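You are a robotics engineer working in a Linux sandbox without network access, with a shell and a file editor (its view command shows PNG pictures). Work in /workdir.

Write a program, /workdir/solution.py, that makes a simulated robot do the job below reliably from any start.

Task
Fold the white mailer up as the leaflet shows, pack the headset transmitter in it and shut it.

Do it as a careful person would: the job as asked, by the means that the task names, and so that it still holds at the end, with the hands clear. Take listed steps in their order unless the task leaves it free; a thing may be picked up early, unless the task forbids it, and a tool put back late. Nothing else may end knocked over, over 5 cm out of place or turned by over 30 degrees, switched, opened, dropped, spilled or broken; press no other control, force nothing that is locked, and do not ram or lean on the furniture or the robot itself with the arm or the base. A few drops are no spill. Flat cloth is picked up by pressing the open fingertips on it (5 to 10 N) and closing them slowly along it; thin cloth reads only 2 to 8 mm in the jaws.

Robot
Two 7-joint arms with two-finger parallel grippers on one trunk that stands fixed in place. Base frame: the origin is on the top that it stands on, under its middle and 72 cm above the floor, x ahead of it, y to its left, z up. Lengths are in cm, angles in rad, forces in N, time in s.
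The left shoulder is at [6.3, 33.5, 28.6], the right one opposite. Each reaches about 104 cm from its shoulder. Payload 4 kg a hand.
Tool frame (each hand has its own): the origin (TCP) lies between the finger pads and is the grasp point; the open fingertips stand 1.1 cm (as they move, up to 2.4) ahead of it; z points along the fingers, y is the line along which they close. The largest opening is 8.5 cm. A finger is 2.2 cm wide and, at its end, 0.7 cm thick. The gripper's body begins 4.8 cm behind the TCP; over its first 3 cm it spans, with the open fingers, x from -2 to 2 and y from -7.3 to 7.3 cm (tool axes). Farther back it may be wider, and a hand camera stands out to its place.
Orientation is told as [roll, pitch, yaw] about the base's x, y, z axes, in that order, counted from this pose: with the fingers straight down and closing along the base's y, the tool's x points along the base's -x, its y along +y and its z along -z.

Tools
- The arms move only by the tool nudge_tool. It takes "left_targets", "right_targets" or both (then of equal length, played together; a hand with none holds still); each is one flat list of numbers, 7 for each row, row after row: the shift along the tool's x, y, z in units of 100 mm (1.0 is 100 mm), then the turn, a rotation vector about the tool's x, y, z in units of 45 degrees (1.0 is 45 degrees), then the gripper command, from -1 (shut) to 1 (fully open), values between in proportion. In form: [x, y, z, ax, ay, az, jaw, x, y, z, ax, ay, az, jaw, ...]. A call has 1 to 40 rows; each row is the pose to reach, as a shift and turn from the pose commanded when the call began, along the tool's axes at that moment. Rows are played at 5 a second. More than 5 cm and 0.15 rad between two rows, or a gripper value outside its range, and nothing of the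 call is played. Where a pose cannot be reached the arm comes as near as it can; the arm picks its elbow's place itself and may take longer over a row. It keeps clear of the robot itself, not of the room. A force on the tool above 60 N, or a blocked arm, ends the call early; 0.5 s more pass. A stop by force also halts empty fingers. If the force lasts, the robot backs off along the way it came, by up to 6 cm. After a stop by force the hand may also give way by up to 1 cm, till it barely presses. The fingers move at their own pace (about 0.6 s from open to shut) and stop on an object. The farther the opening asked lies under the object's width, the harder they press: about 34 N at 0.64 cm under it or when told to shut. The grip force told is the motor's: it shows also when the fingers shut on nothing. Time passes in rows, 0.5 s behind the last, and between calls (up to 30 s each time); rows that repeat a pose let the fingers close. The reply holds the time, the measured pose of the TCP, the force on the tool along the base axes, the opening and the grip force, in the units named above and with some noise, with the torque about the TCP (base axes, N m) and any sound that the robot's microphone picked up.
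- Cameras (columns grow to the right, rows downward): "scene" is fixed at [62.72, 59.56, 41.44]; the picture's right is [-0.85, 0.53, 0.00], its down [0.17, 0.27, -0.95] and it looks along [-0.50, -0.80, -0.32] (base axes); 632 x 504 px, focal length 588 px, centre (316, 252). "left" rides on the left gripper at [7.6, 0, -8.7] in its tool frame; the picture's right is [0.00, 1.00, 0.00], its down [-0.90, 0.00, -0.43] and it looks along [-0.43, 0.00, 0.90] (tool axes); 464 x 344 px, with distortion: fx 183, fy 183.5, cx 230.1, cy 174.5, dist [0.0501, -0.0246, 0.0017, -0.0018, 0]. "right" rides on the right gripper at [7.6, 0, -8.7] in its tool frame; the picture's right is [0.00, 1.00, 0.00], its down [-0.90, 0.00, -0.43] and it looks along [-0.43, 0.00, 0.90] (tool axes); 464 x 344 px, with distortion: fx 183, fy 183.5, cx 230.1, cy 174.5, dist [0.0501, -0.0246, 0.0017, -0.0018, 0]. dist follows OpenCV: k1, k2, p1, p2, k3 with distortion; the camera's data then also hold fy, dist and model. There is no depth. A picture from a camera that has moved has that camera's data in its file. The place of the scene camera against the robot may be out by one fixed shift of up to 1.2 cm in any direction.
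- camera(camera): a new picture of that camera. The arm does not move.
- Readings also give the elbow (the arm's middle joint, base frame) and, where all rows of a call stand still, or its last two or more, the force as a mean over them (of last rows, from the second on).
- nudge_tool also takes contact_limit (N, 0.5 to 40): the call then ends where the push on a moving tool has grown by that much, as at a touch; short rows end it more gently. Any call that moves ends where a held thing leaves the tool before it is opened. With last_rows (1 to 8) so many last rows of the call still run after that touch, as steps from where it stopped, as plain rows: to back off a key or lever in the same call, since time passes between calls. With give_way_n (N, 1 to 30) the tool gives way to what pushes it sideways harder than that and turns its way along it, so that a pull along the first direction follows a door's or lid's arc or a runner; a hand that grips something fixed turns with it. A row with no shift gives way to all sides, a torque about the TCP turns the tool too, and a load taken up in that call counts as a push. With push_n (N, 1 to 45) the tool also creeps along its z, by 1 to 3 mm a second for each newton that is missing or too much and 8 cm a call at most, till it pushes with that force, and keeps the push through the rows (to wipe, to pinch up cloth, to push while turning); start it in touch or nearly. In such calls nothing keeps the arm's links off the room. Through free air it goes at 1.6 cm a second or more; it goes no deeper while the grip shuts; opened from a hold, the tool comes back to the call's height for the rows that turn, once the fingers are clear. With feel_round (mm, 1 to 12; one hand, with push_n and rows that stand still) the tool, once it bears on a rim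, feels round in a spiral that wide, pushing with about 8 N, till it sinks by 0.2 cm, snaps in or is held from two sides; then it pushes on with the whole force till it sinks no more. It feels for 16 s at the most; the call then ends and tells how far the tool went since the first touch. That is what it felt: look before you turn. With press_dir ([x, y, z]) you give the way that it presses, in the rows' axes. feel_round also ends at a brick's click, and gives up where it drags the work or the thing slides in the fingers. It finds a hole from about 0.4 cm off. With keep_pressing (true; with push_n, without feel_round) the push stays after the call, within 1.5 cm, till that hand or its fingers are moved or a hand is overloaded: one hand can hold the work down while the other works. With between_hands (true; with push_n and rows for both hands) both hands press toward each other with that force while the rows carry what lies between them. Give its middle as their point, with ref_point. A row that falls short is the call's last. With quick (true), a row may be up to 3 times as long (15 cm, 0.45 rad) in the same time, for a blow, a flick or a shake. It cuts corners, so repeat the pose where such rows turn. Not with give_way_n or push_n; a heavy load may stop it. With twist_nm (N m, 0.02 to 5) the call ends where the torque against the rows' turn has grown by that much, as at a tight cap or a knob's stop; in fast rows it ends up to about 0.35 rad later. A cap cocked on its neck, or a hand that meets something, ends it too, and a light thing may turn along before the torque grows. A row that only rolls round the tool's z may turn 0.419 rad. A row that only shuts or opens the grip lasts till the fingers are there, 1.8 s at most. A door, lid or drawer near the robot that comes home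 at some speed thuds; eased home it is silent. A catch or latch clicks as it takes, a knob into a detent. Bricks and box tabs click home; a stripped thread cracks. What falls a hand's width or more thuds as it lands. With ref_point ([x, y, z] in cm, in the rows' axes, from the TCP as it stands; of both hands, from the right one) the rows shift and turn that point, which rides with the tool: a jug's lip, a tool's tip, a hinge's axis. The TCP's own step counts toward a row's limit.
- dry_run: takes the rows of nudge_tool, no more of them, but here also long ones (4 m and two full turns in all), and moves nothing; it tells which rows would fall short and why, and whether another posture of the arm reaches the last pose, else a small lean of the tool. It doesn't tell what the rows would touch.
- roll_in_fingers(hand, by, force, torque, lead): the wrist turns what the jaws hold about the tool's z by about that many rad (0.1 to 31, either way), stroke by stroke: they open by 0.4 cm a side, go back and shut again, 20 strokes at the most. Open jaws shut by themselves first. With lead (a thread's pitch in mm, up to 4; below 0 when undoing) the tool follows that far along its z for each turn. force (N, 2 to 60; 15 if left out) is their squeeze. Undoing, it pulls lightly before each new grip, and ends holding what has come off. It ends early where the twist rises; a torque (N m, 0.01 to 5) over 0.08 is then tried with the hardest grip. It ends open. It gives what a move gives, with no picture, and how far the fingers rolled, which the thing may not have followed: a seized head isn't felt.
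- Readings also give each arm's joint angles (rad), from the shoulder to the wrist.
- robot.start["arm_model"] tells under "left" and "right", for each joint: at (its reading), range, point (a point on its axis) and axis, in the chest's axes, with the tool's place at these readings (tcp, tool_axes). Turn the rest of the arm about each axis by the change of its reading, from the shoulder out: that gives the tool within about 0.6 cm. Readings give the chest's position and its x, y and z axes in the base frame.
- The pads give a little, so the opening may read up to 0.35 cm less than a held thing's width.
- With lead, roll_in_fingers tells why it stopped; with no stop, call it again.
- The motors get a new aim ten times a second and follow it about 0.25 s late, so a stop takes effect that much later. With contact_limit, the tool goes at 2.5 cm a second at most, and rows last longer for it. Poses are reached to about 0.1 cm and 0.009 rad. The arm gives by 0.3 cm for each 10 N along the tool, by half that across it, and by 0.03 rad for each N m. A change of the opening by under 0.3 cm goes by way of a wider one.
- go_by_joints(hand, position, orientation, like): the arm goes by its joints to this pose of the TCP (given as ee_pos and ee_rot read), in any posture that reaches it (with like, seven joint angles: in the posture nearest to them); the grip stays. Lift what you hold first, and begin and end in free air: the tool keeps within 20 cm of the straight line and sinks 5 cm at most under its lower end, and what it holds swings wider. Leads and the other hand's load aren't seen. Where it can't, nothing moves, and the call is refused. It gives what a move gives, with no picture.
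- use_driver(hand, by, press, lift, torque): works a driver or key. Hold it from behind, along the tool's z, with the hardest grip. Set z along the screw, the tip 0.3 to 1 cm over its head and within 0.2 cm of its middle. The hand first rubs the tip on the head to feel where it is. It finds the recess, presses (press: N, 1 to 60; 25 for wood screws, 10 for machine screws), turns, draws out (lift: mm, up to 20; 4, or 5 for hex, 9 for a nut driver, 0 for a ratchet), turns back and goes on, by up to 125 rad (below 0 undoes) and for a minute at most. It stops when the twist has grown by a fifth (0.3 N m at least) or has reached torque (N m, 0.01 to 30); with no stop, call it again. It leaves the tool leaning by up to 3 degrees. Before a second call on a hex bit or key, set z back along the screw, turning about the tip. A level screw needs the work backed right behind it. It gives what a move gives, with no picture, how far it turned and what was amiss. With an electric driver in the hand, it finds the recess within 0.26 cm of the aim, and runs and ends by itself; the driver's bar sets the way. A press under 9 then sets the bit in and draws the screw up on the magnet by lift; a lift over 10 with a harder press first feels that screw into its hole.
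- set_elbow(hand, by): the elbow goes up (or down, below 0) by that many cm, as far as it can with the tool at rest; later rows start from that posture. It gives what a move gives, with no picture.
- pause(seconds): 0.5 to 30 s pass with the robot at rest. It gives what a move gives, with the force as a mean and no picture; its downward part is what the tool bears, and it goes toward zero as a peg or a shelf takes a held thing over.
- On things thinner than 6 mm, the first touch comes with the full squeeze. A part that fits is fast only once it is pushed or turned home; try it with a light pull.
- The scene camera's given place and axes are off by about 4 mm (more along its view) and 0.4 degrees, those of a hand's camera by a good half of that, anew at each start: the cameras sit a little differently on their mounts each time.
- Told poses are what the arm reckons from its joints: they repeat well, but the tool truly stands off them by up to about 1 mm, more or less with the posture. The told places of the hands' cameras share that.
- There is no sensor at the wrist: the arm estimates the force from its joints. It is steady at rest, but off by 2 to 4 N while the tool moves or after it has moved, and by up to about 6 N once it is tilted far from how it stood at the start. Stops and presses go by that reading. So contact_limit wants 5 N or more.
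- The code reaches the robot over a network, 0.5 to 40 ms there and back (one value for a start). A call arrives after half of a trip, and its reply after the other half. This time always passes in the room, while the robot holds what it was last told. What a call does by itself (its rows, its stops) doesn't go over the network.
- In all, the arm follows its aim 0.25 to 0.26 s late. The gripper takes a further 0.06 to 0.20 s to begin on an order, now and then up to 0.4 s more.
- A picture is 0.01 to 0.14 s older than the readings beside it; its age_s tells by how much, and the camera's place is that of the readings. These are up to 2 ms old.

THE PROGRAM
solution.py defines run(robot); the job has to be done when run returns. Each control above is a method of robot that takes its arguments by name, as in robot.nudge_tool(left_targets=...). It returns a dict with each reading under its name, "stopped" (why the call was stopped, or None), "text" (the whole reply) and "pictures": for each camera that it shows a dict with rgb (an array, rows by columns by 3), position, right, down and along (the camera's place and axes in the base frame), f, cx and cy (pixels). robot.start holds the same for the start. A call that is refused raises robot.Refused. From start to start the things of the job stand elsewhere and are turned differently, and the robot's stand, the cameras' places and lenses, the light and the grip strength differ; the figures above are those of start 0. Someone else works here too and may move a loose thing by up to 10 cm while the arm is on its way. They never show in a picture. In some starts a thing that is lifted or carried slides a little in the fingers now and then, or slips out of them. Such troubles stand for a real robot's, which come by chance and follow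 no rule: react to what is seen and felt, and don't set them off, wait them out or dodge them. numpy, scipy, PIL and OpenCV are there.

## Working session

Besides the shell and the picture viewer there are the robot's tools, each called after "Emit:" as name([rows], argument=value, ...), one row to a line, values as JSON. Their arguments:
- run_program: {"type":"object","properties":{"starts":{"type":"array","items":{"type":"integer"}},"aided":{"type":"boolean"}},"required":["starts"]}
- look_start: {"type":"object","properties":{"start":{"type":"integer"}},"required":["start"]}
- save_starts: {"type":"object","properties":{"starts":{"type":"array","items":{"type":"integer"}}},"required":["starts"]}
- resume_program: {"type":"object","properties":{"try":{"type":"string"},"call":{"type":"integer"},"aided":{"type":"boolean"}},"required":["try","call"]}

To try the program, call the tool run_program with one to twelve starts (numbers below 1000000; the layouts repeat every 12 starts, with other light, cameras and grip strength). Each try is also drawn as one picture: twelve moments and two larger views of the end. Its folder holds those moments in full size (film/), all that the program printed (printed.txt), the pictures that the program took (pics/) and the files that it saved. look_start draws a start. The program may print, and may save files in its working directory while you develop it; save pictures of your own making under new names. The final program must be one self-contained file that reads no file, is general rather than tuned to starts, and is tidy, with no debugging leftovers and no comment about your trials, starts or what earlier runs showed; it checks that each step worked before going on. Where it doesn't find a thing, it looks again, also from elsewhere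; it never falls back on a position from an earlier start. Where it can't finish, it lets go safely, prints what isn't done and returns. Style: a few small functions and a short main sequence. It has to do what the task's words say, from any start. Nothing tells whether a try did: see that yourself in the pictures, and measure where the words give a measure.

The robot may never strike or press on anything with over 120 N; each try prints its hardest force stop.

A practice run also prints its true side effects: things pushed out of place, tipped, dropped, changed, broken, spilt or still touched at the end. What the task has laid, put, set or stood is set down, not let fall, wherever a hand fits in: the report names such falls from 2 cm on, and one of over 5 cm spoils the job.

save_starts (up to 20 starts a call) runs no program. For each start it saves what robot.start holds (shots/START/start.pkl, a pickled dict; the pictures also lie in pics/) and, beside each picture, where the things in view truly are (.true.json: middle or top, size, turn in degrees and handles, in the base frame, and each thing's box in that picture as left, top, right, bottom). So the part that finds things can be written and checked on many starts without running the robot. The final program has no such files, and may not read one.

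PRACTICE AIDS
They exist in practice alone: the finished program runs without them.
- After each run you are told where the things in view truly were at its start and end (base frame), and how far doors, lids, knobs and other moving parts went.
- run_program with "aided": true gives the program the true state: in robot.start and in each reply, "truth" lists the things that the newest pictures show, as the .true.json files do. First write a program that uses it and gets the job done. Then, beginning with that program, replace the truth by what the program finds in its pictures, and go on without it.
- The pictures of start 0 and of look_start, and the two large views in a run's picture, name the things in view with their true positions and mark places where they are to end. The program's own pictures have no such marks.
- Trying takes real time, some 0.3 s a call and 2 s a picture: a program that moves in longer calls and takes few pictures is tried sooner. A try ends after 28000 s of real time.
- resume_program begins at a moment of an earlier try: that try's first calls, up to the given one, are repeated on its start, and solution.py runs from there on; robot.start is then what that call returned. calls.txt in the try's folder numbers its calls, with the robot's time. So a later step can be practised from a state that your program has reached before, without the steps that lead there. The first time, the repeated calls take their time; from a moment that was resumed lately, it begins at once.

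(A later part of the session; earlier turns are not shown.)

```bash
cd /workdir && sed -n 420,860p dev/main.py
```

```text
    a.shift('right', (0, 0, 5))


def raise_back(a):
    box = slide_to_edge(a, FLAPS, 180)
    press(a, 'left', box(-1, 16.4, CARD), box.tool(0, 20, 20), 0., 1.1)

    def push(angle, r, lean):
        out, z = behind(angle, r)
        return tip_pose(box(-5.25 - out, 4.5, z), box.tool(180, -lean), x=-1.1)
    a.move('right', push(100, 27, 0), push(65, 25, 10), push(45, 23.5, 15), push(42, 18, 20))
    a.move('right', push(52, 18, 22), push(64, 18, 26), push(74, 13, 34), push(84, 9, 40), push(88, 3.9, 40), step=1.5)
    overfold(a, 'right', (push(angle, 3.9, 58 - angle * .21) for angle in (100, 110, 120, *range(130, 166, 5))))
    a.move('right', push(135, 3.9, 28), push(110, 3.9, 35), push(80, 3.9, 40), push(72, 9, 40), step=1.5)
    a.move('right', push(68, 15, 30), push(72, 28, 10), tip_pose(box(8, -3, 27), box.tool(180)))
    a.shift('left', (0, 0, 8))
    park_left(a)


def fold_ear(a, side, end):
    """Sweep a fingertip round the ear's crease; end is 1 for the front wall's ear and -1 for the back wall's."""
    box, h = a.box, HAND[side]

    def finger(u, v, z, angle=0):
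        leans = (8, 10) if end > 0 else [np.interp(angle, (0, 60, 130), way) for way in ((39, 35, 22), (39, 28, 10))]
        return tip_pose(box(u, side * v, z), box.tool(0, leans[0], side * leans[1]))

    def push(angle):
        out, inward = np.interp(angle, (50, 100), (4.2, 3.3)) * polar(angle) + 1.15 * polar(angle - 90)
        return finger(end * (5.35 - inward), 8 + out, 1.9 if end > 0 else np.interp(angle, (60, 130), (1.7, 1.2)), angle)
    if end > 0:
        a.move(h, finger(9.5, 12, 10), finger(9.5, 12, 2))
    else:
        a.move(h, finger(0, 18, 12), finger(-3, 18, 9), finger(-9.6, 17, 2), finger(-9.8, 13.4, 1.7), finger(-9.3, 12.3, 1.7))
    a.move(h, *map(push, (*range(0, 121, 20), 135, 145, 154, 162)), step=1.2)
    expect(a.lag(h) < .6, 'an ear is stuck')
    a.call('pause', seconds=4)
    a.move(h, *map(push, (140, 110, 80, 50)), step=1.5)
    a.move(h, finger(end * 2, 13.5, 3), finger(0, 13.5, 9))


def square_wall(a, side, end):
    """Wipe a folded ear down and inward, which stands its wall up square."""
    def finger(u, z):
        return tip_pose(a.box(end * u, side * 7.85, z), a.box.tool(0, 15 - 10 * end))
    a.move(HAND[side], finger(3.3, 8), finger(3.5, 5.8))
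    a.move(HAND[side], finger(3.4, 4.85), finger(2.4, 4.55), step=.4, still=1)
    a.move(HAND[side], finger(2.4, 8))


def inner_finger(a, side, u, v, z, lean, outward=0., gap=0.):
    """Pose of the hand at a side flap, told by the place of the fingertip that is nearer to the box's middle."""
    return tip_pose(a.box(u, side * v, z), a.box.tool(0, lean, side * outward), gap, x=1.1, y=side * gap / 2)


def lift_flap(a, side):
    """Stand a side flap up by its overhanging edge; let go, it stays half raised."""
    def lift(angle):
        v, z = behind(angle, 4.)
        return 5.4, 9.5 + v, z - 2.9, 45
    for way, step in (([(9.5, 13.4, 5, 45), (8, 13.4, -3.6, 45), lift(-10)], 3.),
                      ([*map(lift, (0, 15, 30, 45, 60)), (5.4, 10.6, 3.5, 45), (5.4, 10.1, 5.5, 45)], 1.),
                      ([(5.6, 15, 5, 45), (5, 20, 4, 35, 20)], 2.)):
        a.move(HAND[side], *(inner_finger(a, side, *place) for place in way), step=step)
        expect(a.lag(HAND[side]) < .6, 'the side flap is stuck')


def roll_flap(a, side):
    """Push a half raised flap up and over the ears, follow it down the inside with one finger and pinch it."""
    h = HAND[side]

    def finger(v, z, lean, gap=0., outward=0.):
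        return inner_finger(a, side, 2.2, v, z, lean, outward, gap)

    def push(angle):
        v, z = behind(angle, 9.2)
        return finger(9 + v, z, 30 - angle / 8, 0., min(35, 65 - .6 * angle))
    a.move(h, finger(19, 3, 28, 0., 35))
    a.move(h, *map(push, range(30, 91, 15)), finger(7.45, 9, 15, 0., 5), finger(6.6, 8.4, 15), step=1.)
    for v, z, lean, gap in ((5.5, 7.6, 15, 3.5), (4.5, 5.5, 10, 4.4), (4.45, 3.9, 8, 4.1), (5., 2.4, 6, 3.5), (5.7, 1.75, 6, 2.8),
                            (6.4, 1.8, 6, 2.1), (7.1, 1.95, 6, 1.35), (7.95, 2.1, 6, 0.), (7.95, 2.3, 6, 0.)):
        expect(a.lag(h) < .7, 'the side flap is stuck')
        a.move(h, finger(v, z, lean, gap), step=.8, still=1)
    for _ in range(5):
        if a.gap(h) > 1.15:
            a.move(h, finger(7.95, 2.6, 6), finger(7.95, 2.3, 6), step=.15, still=3)
    expect(.75 < a.gap(h) < 1.2, 'the side flap did not roll right over')


def seat_tabs(a, side):
    """Rub the inner wall down with an eased pinch till its tabs click into the slots, then press the rim flat."""
    box, h, clicks = a.box, HAND[side], a.clicks
    a.shift(h, (0, 0, -.4))
    for gap in (.85, .7, .95):
        a.shift(h, (0, 0, 0), gap=gap, still=3)
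        a.shift(h, (0, 0, -1.25), step=.2)
        if a.clicks > clicks:
            break
        a.shift(h, (0, 0, 1.25), step=.4)
    a.shift(h, (0, 0, 0), gap=2.6, still=2)

    def finger(z, gap=0.):
        return resting(box(1, side * 7.75, z), box.tool(0, 6), gap)
    a.move(h, tip_pose(box(2, side * 7.95, 7), box.tool(0, 6), 2.6), finger(6.6), still=2)
    a.move(h, finger(RIM - 1.1), step=.3, still=2)
    a.move(h, finger(9))


def grip_wall(a, box, lean):
    """Take the finished right side wall between the right hand's fingers."""
    pinch(a, 'right', *(tip_pose(box(2.2, -7.95, z), box.tool(0, lean), 4.) for z in (8, 2.6)), thick=.95)


def fold_side(a, side):
    """Fold in both ears of a side and roll its flap over them; the right side (-1) comes first."""
    shape = np.r_[half(FLAPS if side < 0 else BOX, -side), FRONT if side in a.raised else half(FLAPS, side)]
    box, clicks = slide_to_edge(a, shape, 0), a.clicks
    if side < 0:
        a.move('right', tip_pose(box(2, -16, 14), box.tool(0, 25, -20)))
        press(a, 'left', box(0, 3, CARD), box.tool(0, 21, 40), 0., 1.3)
    else:
        grip_wall(a, box, 6)
    if side not in a.raised:
        for work, end in itertools.product((fold_ear, square_wall) if side < 0 else (fold_ear,), (-1, 1)):
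            work(a, side, end)
        a.raised.add(side)
    lift_flap(a, side)
    roll_flap(a, side)
    seat_tabs(a, side)
    expect(a.clicks > clicks, 'the tabs did not click home')
    a.shift('left', (2, 4, 9))
    park_left(a)
    let_go(a, 'right')


# ---------------------------------------------------------------- the lid

def place_box(a):
    """Stand the box where both hands reach its lid."""
    goal = Frame(min(a.edge - 3.5, 24), 5, 0)
    for _ in range(4):
        box = find_mailer(a, BOX)
        if box.away(goal) < 1 and abs(box.yaw) < 4:
            return box
        grip_wall(a, box, 10)
        a.move('right', *(tip_pose(goal(2.2, -7.95, z), goal.tool(0, 10)) for z in (2.7, 2.6)), step=1.5)
        let_go(a, 'right')
        a.box = goal
    raise Trouble('the box could not be moved into place')


def fold_wing(a, side):
    """One hand holds the lid by its upper edge while the other sweeps a wing round its crease."""
    box, h, other = place_box(a), HAND[side], HAND[-side]

    def lid(z):
        return tip_pose(box(-5.25, -side * (1.5 + .36 * (z - 14.3)), z), box.tool(90 * side, 0, -20 * side), 4.)

    def finger(u, v, z=11.5):
        return tip_pose(box(u, side * v, z), box.tool(0, 30, 20 * side))

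    def push(angle):
        out, inward = np.interp(angle, (50, 100), (3.4, 3.)) * polar(angle) + 1.15 * polar(angle - 90)
        return finger(inward - 5.25, 7.1 + out)
    ahead = tip_pose(box(4, -side * 9, 22), box.tool(45 * side, 0, -15 * side), 4.)
    a.move(h, finger(2, 16, 15))
    pinch(a, other, ahead, lid(22), lid(14.3), thick=CARD)
    a.shift(other, (0, 0, -.3))
    a.move(h, finger(-8.5, 14.5), finger(-8.5, 10.5))
    a.move(h, *map(push, (*range(0, 121, 20), 135, 145, 154)), step=1.2)
    expect(a.lag(h) < .6, 'a wing is stuck')
    a.call('pause', seconds=4)
    a.move(h, *map(push, (140, 110, 80, 55)), finger(2, 15, 13), step=1.5)
    let_go(a, other, 8.)
    a.move(other, ahead)
    park_left(a)


def hold_rim(a, box):
    """Press the right hand's two fingertips on the outer edge of the side wall, clear of the lid's way."""
    *way, rim = (tip_pose(box(*p), box.tool(-90, 0, -18), 6.) for p in
                 ((4, -11, 17), (0, -9.5, 11), (0, -8.8, 6.4), (0, -8.8, RIM - 1)))
    a.move('right', *way)
    a.move('right', rim, step=.5, still=1)
    expect(.4 < a.lag('right') < 1.2, 'the fingers did not come to bear on the rim')


def crease_tuck(a):
    """Pinch the tuck flap and bend it forward, and the lid back out of the way of the packing."""
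    box = place_box(a)
    hold_rim(a, box)

    def tuck(lid, angle, r=1.6, gap=0.):
        u, z = on_tuck(lid, angle, r)
        return tip_pose(box(u, 3 + .18 * (r - 1.6), z), box.tool(-90, lid + angle, 10), gap)
    ahead = tip_pose(box(4, 10, 23), box.tool(-45, 0, 10), 4.)
    pinch(a, 'left', ahead, tuck(0, 0, 6.5, 4.), tuck(0, 0, gap=4.), thick=CARD)
    a.move('left', *(tuck(-50 * k, 110 * k) for k in np.arange(1, 9) / 8), step=1.)
    expect(a.gap('left') > .15, 'the tuck flap slipped out')
    a.call('pause', seconds=3)
    a.move('left', tuck(-40, 90), tuck(-28, 63), step=1.5)
    let_go(a, 'left')
    park_left(a)
    a.shift('right', (0, 0, 8))


def close_lid(a, box):
    """Bring the lid down with the rear finger while the front one steers the tuck flap in behind the front wall."""
    def on_lid(lid, s):
        return LID_HINGE + s * polar(90 - lid) + CARD / 2 * polar(180 - lid)

    def hand(rear, lean, gap):
        return tip_pose(box(rear[0], 2, rear[1]), box.tool(-90, lean, 15), gap, x=-1.1, y=gap / 2)

    def straddle(lid, front):
        along, off = np.array([polar(90 - lid), polar(180 - lid)]) @ (front - on_lid(lid, 0))
        rear = on_lid(lid, along - np.sqrt(5.3 ** 2 - off ** 2))
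        return hand(rear, np.degrees(np.arctan2(rear[1] - front[1], front[0] - rear[0])), 5.3)

    def steer(lid, tuck, r=3.3):
        return straddle(lid, on_tuck(lid, tuck, r) + CARD / 2 * polar(180 - lid - tuck))
    a.move('left', tip_pose(box(6, 10, 24), box.tool(-45, 15, 10), 8.), hand((-3, 23), 12, 8.),
           hand((-10.8, 22), 12, 8.), hand((-10.8, 13.4), 10, 8.))
    a.move('left', *(hand(on_lid(lid, s), lean, 8.) for lid, s, lean in
                     ((-15, 8.6, 10), (0, 8.3, 10), (20, 7.5, 8), (40, 7, 0), (50, 7, -5), (57, 7, -8))), step=1.)
    a.move('left', *(hand(on_lid(57, 7), -8, gap) for gap in np.linspace(7.55, 5.3, 6)), still=1)
    a.move('left', steer(57, 62), steer(57, 76), steer(57, 90), steer(57, 108), steer(64, 108), steer(70, 106, 2.8), step=.5)
    for lid, front in ((75, (4.8, 5.9)), (82, (5.2, 5.8)), (88, (5.3, 5.7)), (95, (5.3, 5.4))):
        expect(a.lag('left') < .6, 'the lid is stuck')
        a.move('left', straddle(lid, front), step=.4)
    a.call('pause', seconds=6)
    a.shift('left', (0, 0, 1.5), step=.5)
    a.shift('left', (0, 0, 8))


def shut(a):
    box = place_box(a)
    hold_rim(a, box)
    close_lid(a, box)
    park_left(a)
    a.shift('right', (0, 0, 10))
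    a.travel('right', tip_pose(box(-3, 0, 14), box.tool(180), 8.5))
    expect(shows(a.picture(), white, FRONT, box) > .4, 'the lid did not stay down')


# ---------------------------------------------------------------- the transmitter

def clearance(a, p, R):
    """Room that the right hand has to the wall, the table, the leaflet, its own stand, the mast and its shoulder."""
    c, shoulder = p + BALLS[:, :3] @ R.T, SHOULDER['right']
    stand = np.linalg.norm(c[:, :2] - shoulder[:2], axis=1) - np.where(c[:, 2] > 20, 7, 5)
    room = np.min([c[:, 1] - a.wall, c[:, 2], c[:, 0] + 12, stand, np.linalg.norm(c[:, :2], axis=1) - 7.5], 0) - BALLS[:, 3]
    return min(room.min(), 1.7 * (np.linalg.norm(c[-1] - shoulder) - 24.6))


def grasp_pose(thing, lean, tilt, up=0., gap=3.5):
    """Pose of the hand with its fingers on the transmitter's long sides, or that much higher."""
    R = thing.tool(0, lean, tilt)
    z = .45 + 1.1 * abs(R[2, 0]) + 3.1 * abs(R[2, 1])
    return (*tip_pose(thing(-.5 * np.tan(np.radians(lean)), 0, z + up), R, 4.8)[:2], gap)


def beside(box):
    """A free place where the transmitter can be gripped upright."""
    return Frame(box.x - 2, box.y - 17.5, 0)


def best_grasp(a, thing):
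    """The most upright grasp that leaves the hand room all the way to the box's side, as (heading, lean, tilt)."""
    def rate(spin, lean, tilt):
        end = beside(a.box)
        places = np.linspace((thing.x, thing.y, (thing.yaw + spin + 180) % 360 - 180), (end.x, end.y, end.yaw), 4)
        way = [grasp_pose(Frame(*place), lean, tilt)[:2] for place in places]
        twist = max(abs(posture('right', *pose)[6]) for pose in way)
        room = min(clearance(a, *pose) for pose in way) - 9 * (twist > 2.6)
        awkward = abs((spin + 90) % 180 - 90) / 30 + abs(tilt) / 12 + lean / 25 + twist / 20
        return min(room, 2.5) + 4 * min(room - 1, 0) - awkward, room, (spin, lean, tilt)
    spins = [way + skew for way in (0, 180) for skew in range(-30, 31, 10)]
    _, room, grasp = max(itertools.starmap(rate, itertools.product(spins, range(0, 46, 5), (-12, -6, 0, 6, 12))))
    expect(room > 0, 'there is no room to grip the transmitter')
    return grasp


def find_transmitter(a):
    """Look over the table from one place after another."""
    for x, y, z, heading, lean in ((24, -19, 17, 10, 18), (18, -13, 24, 25, 35), (26, -8, 26, -20, 25)):
        view = Frame(x, y, heading)
        a.travel('right', tip_pose(view(0, 0, z), view.tool(0, lean), 8.5))
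        thing, quality = match(a.picture(), black, TRANSMITTER, Frame(a.edge - 22, y - 5, 0), (21, 22, 90))
        if quality > .68:
            return thing
    raise Trouble('the transmitter was not found')


def pick_up(a, thing):
    """Come down on the transmitter, looking at it again on the way, and grip it; gives the grasp's lean and tilt."""
    def hand(up):
        return grasp_pose(Frame(thing.x, thing.y, thing.yaw + spin), lean, tilt, up, 7.5)
    for _ in range(3):
        spin, lean, tilt = best_grasp(a, thing)
        p, R, gap = hand(11)
        a.travel('right', (p + [1, 2, 0], R, gap))
        seen, quality = match(a.picture(), black, TRANSMITTER, thing, (11, 11, 90))
        expect(quality > .6, 'the transmitter is no longer there')
        twist = (seen.yaw - thing.yaw + 90) % 180 - 90
        moved, thing = seen.away(thing), Frame(seen.x, seen.y, thing.yaw + twist)
        if moved < 1.5 and abs(twist) < 6:
            break
    a.move('right', hand(5), hand(2.5), still=1)
    seen, quality = match(a.picture(), black, TRANSMITTER, thing, (4, 4, 20))
    expect(quality > .35 and seen.away(thing) < 1.4, 'the transmitter was moved')
    a.move('right', hand(0), step=.7)
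    expect(a.lag('right') < .4, 'the fingers came down on something')
    a.shift('right', (0, 0, 0), gap=3.5, still=4)
    expect(4.3 < a.gap('right') < 5.9, 'the fingers missed the transmitter')
    return lean, tilt


def set_down(a, at, lean, tilt, floor, gap):
    a.move('right', grasp_pose(at, lean, tilt, floor + 1), step=1.5, carrying=True)
    a.move('right', grasp_pose(at, lean, tilt, floor - .1), step=.4, still=1, carrying=True)
    a.shift('right', (0, 0, 0), gap=gap, still=3)
    a.shift('right', (0, 0, 5))


def packed(a, box):
    """Whether something much darker than the rim covers the middle of the box."""
    picture = a.picture()
    middle, rim = (sample(picture, picture['rgb'][..., 2], np.array([[box(u, v, z) for u in np.arange(-2.5, 3, .5)] for v in span]))
                   for span, z in ((np.arange(-5, 5.5, .5), 2.5), ((-7.95, 7.95), RIM)))
    return np.percentile(middle, 25) < .53 * np.median(rim)


def pack(a):
    """Lay the transmitter lengthwise in the box; it is first moved into the open if it cannot be gripped upright."""
    box = place_box(a)
    if packed(a, box):
        return
    lean, tilt = pick_up(a, find_transmitter(a))
    if lean > 10 or tilt:
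        spot = beside(box)
        a.shift('right', (0, 0, 1.5), carrying=True)
        set_down(a, spot, lean, tilt, 0, 7.5)
        lean, tilt = pick_up(a, spot)
        expect(lean <= 10 and not tilt, 'the transmitter cannot be gripped upright')

    def over(u, v):
        return Frame(*box(u, v, 0)[:2], box.yaw + 90)
    a.shift('right', (0, 0, 1.5), carrying=True)
    a.move('right', *(grasp_pose(over(u, v), lean, 0, up) for u, v, up in
                      ((0, -16, 1.5), (2, -14, 6.8), (2, 0, 6.8), (.4, 0, 5))), carrying=True)
    set_down(a, over(.15, 0), lean, 0, CARD + .3, 5.4)
    a.move('right', grasp_pose(over(3, 0), lean, 0, 9, 5.4), grasp_pose(over(4, 0), lean, 0, 15, 5.4))
    expect(packed(a, find_mailer(a, BOX)), 'the transmitter is not in the box')


# ---------------------------------------------------------------- the job

STEPS = (('find the table', survey),
         ('lay out the blank', lay_out),
         ('crease the back wall', crease_back),
         ('raise the front wall', raise_front),
         ('raise the back wall', raise_back),
         ('fold the right side', fold_side, -1),
         ('fold the left side', fold_side, 1),
         ('fold the left wing', fold_wing, 1),
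         ('fold the right wing', fold_wing, -1),
         ('crease the tuck flap', crease_tuck),
         ('pack the transmitter', pack),
         ('shut the lid', shut))


def back_off(a):
    """Set down what is carried, let go and bring both hands up out of the work."""
    for h in ('left', 'right'):
        try:
            if a.aim[h][2] == 3.5 and a.gap(h) > 4.2:
                p, R, gap = a.aim[h]
                a.call('nudge_tool', contact_limit=6, **{h + '_targets': [
                    float(v) for z in np.linspace(0, p[2] - 3, 12) for v in (*R.T @ [0, 0, -z / 10], 0, 0, 0, gap / 4.25 - 1)]})
                a.aim[h] = (*a.pose(h), gap)
            let_go(a, h)
            a.shift(h, (0, 0, max(0, 26 - a.aim[h][0][2])))
            if h == 'left':
                park_left(a)
        except (Trouble, a.robot.Refused) as trouble:
            print(f'The {h} hand could not back off: {trouble}')


def attempt(a, what, step, *args):
    for _ in range(5):
        try:
            step(a, *args)
            return True
        except (Trouble, a.robot.Refused) as trouble:
            print(f'Could not {what}: {trouble}')
            back_off(a)
    return False


def run(robot):
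    a = Bench(robot)
    for k, step in enumerate(STEPS):
        if not attempt(a, *step):
            print('Not done: ' + ', '.join(what for what, *_ in STEPS[k:]) + '.')
            return
    print('The mailer is folded, packed and shut.')
```

```bash
cd /workdir && cat dev/mk2.sh; cat dev/dbg2.py; ls runs | tail -30
```

```text
#!/bin/bash
# usage: mk2.sh STOP [RESUME_RUN MARK] ; env SNAP="f1 f2" VERBOSE=1
cd /workdir
{ cat dev/main.py dev/dbg2.py; echo "STOP = $1"; if [ -n "$2" ]; then echo "RESUME = ('$2', $3)"; else echo "RESUME = None"; fi; echo "SNAP = '$SNAP'.split()"; echo "VERBOSE = ${VERBOSE:-0}"; } > solution.py
python3 -c "import ast;ast.parse(open('solution.py').read())"


# ---------------- development only ----------------
import pickle, os, sys, time
np.set_printoptions(precision=2, suppress=True, linewidth=200)
_PREV = {}; _N = [0]
def log(*a):
    with open('log.txt', 'a') as f: print(*a, file=f)
_print = print
def print(*a, **k):
    _print(*a, **k)
    if not k: log('PRINT', *a)
def things(a): return {t['name'].replace('white mailer', '').strip(): t for t in a.now.get('truth') or []}
def ang(a, n): return things(a).get(n, {}).get('now', np.nan)
def changes(a):
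    out = []
    for n, t in things(a).items():
        if 'now' in t: out.append('%s=%.0f' % (''.join(w[0] for w in n.split()).upper() if ' ' in n else n, t['now']))
        elif n == '': out.append('M=%s/%.0f/%s' % (str(t['centre']).replace(' ', ''), t['yaw'], t['tilt']))
        elif 'trans' in n: out.append('T=%s/%.0f/%s' % (str(t['centre']).replace(' ', ''), t['yaw'], t['tilt']))
    new = []
    for o in sorted(out):
        o = o.replace('=-0', '=0'); k = o.split('=')[0]
        if _PREV.get(k, k + '=0') != o: new.append(o)
        _PREV[k] = o
    return ' '.join(new)
def where():
    f, names = sys._getframe(2), []
    while f:
        if f.f_code.co_name not in ('move', 'shift', 'call', '_move', 'attempt', '_attempt', 'run', '_match', '<genexpr>') and f.f_code.co_filename == where.__code__.co_filename: names.append('%s:%d' % (f.f_code.co_name, f.f_lineno))
        f = f.f_back
    return names[0] if names else ''
_call0 = Bench.call
def _call(self, name, **args):
    _N[0] += 1
    try: r = _call0(self, name, **args)
    except self.robot.Refused as e:
        log('   ! refused', name, str(e)[:250]); raise
    if r.get('stopped'): log('   ! stop', str(r['stopped'])[:110])
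    for l in r['text'].split('\n'):
        if 'out of reach' in l or 'heard' in l: log('   !', l[:220])
    if name in ('pause', 'go_by_joints'): log('[%d]' % _N[0], name, '|', changes(self))
    return r
Bench.call = _call
_move0 = Bench.move
def _move(self, h, *p, **k):
    w = where()
    try: _move0(self, h, *p, **k)
    finally:
        if SNAP and w.split(':')[0] in SNAP: self.picture('scene')
        q = self.now[h + '_joint angles']; c = changes(self); lag = self.pose(h)[0] - self.aim[h][0]
        if c or np.abs(lag).max() > .25 or q[3] > 2.48 or VERBOSE:
            log('[%d]' % _N[0], w, h[0], 'lag%s F%.0f g%.2f q4=%.2f' % (lag, np.linalg.norm(self.now[h + '_contact_force']), self.gap(h), q[3]), '|', c)
Bench.move = _move
PIV = {'': (0, 0), 'front wall': (5.25, 0), 'back wall': (-5.25, 0), 'left outer wall': (0, -8.3), 'right outer wall': (0, 8.3)}
def true_frame(a):
    T = things(a); A = []; B = []
    for n, p in PIV.items():
        if n in T: A.append(p); B.append(T[n].get('pivot', T[n]['centre'])[:2])
    yaws = []
    for n, t in T.items():
        if n in ('front wall', 'back wall', 'lid'):
            ax = np.array(t['axis']) * (1 if n != 'front wall' else -1); yaws.append(np.degrees(np.arctan2(-ax[0], ax[1])))
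        if n in ('left outer wall', 'right outer wall'):
            ax = np.array(t['axis']) * (1 if n[0] == 'r' else -1); yaws.append(np.degrees(np.arctan2(ax[1], ax[0])))
    if '' in T: yaws.append((T['']['yaw'] + 90) % 360 - 180)
    if not A or not yaws: return None
    yaw = float(np.mean(yaws)); c = np.mean(np.array(B) - np.array(A) @ turn('z', yaw)[:2, :2].T, 0)
    return Frame(c[0], c[1], yaw)
_A = []
_match0 = match
def match(picture, tone, shape, guess, spans):
    f, q = _match0(picture, tone, shape, guess, spans)
    if spans[0] < 1: return f, q
    name = ([k for k, v in globals().items() if v is shape] + ['SIDE'])[0]; a = _A[0]; t = None
    if name == 'TRANSMITTER':
        t = things(a).get('headset transmitter'); t = t and Frame(*t['centre'][:2], t['yaw'])
    elif 'TABLE' not in name: t = true_frame(a)
    log('[%d]' % _N[0], 'see', name, '%.2f %.2f %.1f q=%.2f' % (f.x, f.y, f.yaw, q), 'err %.2f %.2f %.1f' % (f.x - t.x, f.y - t.y, (f.yaw - t.yaw + 90) % 180 - 90) if t else '', 'E', np.round(a.now['right_elbow'][:2]), '|', changes(a))
    return f, q
_shows0 = shows
def shows(picture, tone, shape, at):
    q = _shows0(picture, tone, shape, at); log('   shows', [k for k, v in globals().items() if v is shape][0], '%.2f' % q); return q
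def mark(a, k):
    d = {n: v for n, v in a.__dict__.items() if n not in ('robot', 'now')}
    d['box'] = a.box and (a.box.x, a.box.y, a.box.yaw)
    pickle.dump((_N[0], d, {n: v for n, v in a.now.items() if n != 'pictures'}), open('mark%d.pkl' % k, 'wb'))
    log('=== mark', k, STEPS[k][0] if k < len(STEPS) else 'end', 'call', _N[0], 't', a.now['time'], 'shift', a.camera_shift, time.strftime('%H:%M:%S'))
def run(robot):
    first = 0
    if RESUME:
        a = Bench.__new__(Bench); first = RESUME[1]
        _N[0], d, now = pickle.load(open('/workdir/runs/%s/mark%d.pkl' % RESUME, 'rb'))
        a.__dict__.update(d, robot=robot, now={**now, **robot.start}); a.box = Frame(*a.box)
    else: a = Bench(robot)
    _A[:] = [a]
    for k in range(first, STOP):
        mark(a, k)
        if not attempt(a, *STEPS[k]):
            print('GAVE UP'); break
        a.picture('scene'); log('   done |', changes(a))
    else: mark(a, STOP)
_packed0 = packed
def packed(a, box):
    r = _packed0(a, box); log('   shows PACKED', r); return r
_tuc0 = true_up_camera
def true_up_camera(a):
    _tuc0(a); log('   shows TRUE'); log('   shows UP', a.camera_shift)
033_start31
033_start32
033_start33
033_start34
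033_start35
034_start36
034_start37
034_start38
034_start39
034_start40
034_start41
034_start42
034_start43
034_start44
034_start45
034_start46
034_start47
035_start44
036_start44
036_start47
036_start48
036_start49
036_start50
036_start51
036_start52
036_start53
036_start54
036_start55
036_start56
036_start57
```

```bash
cd /workdir && grep -n "seat_tabs" runs/034_start42/log.txt | head -40
```

```text
56:[124] seat_tabs:524 r lag[-0.07  0.15  0.99] F27 g0.00 q4=1.83 | 
64:[165] seat_tabs:524 l lag[ 0.11 -0.34  0.53] F14 g0.00 q4=2.28 | 
```

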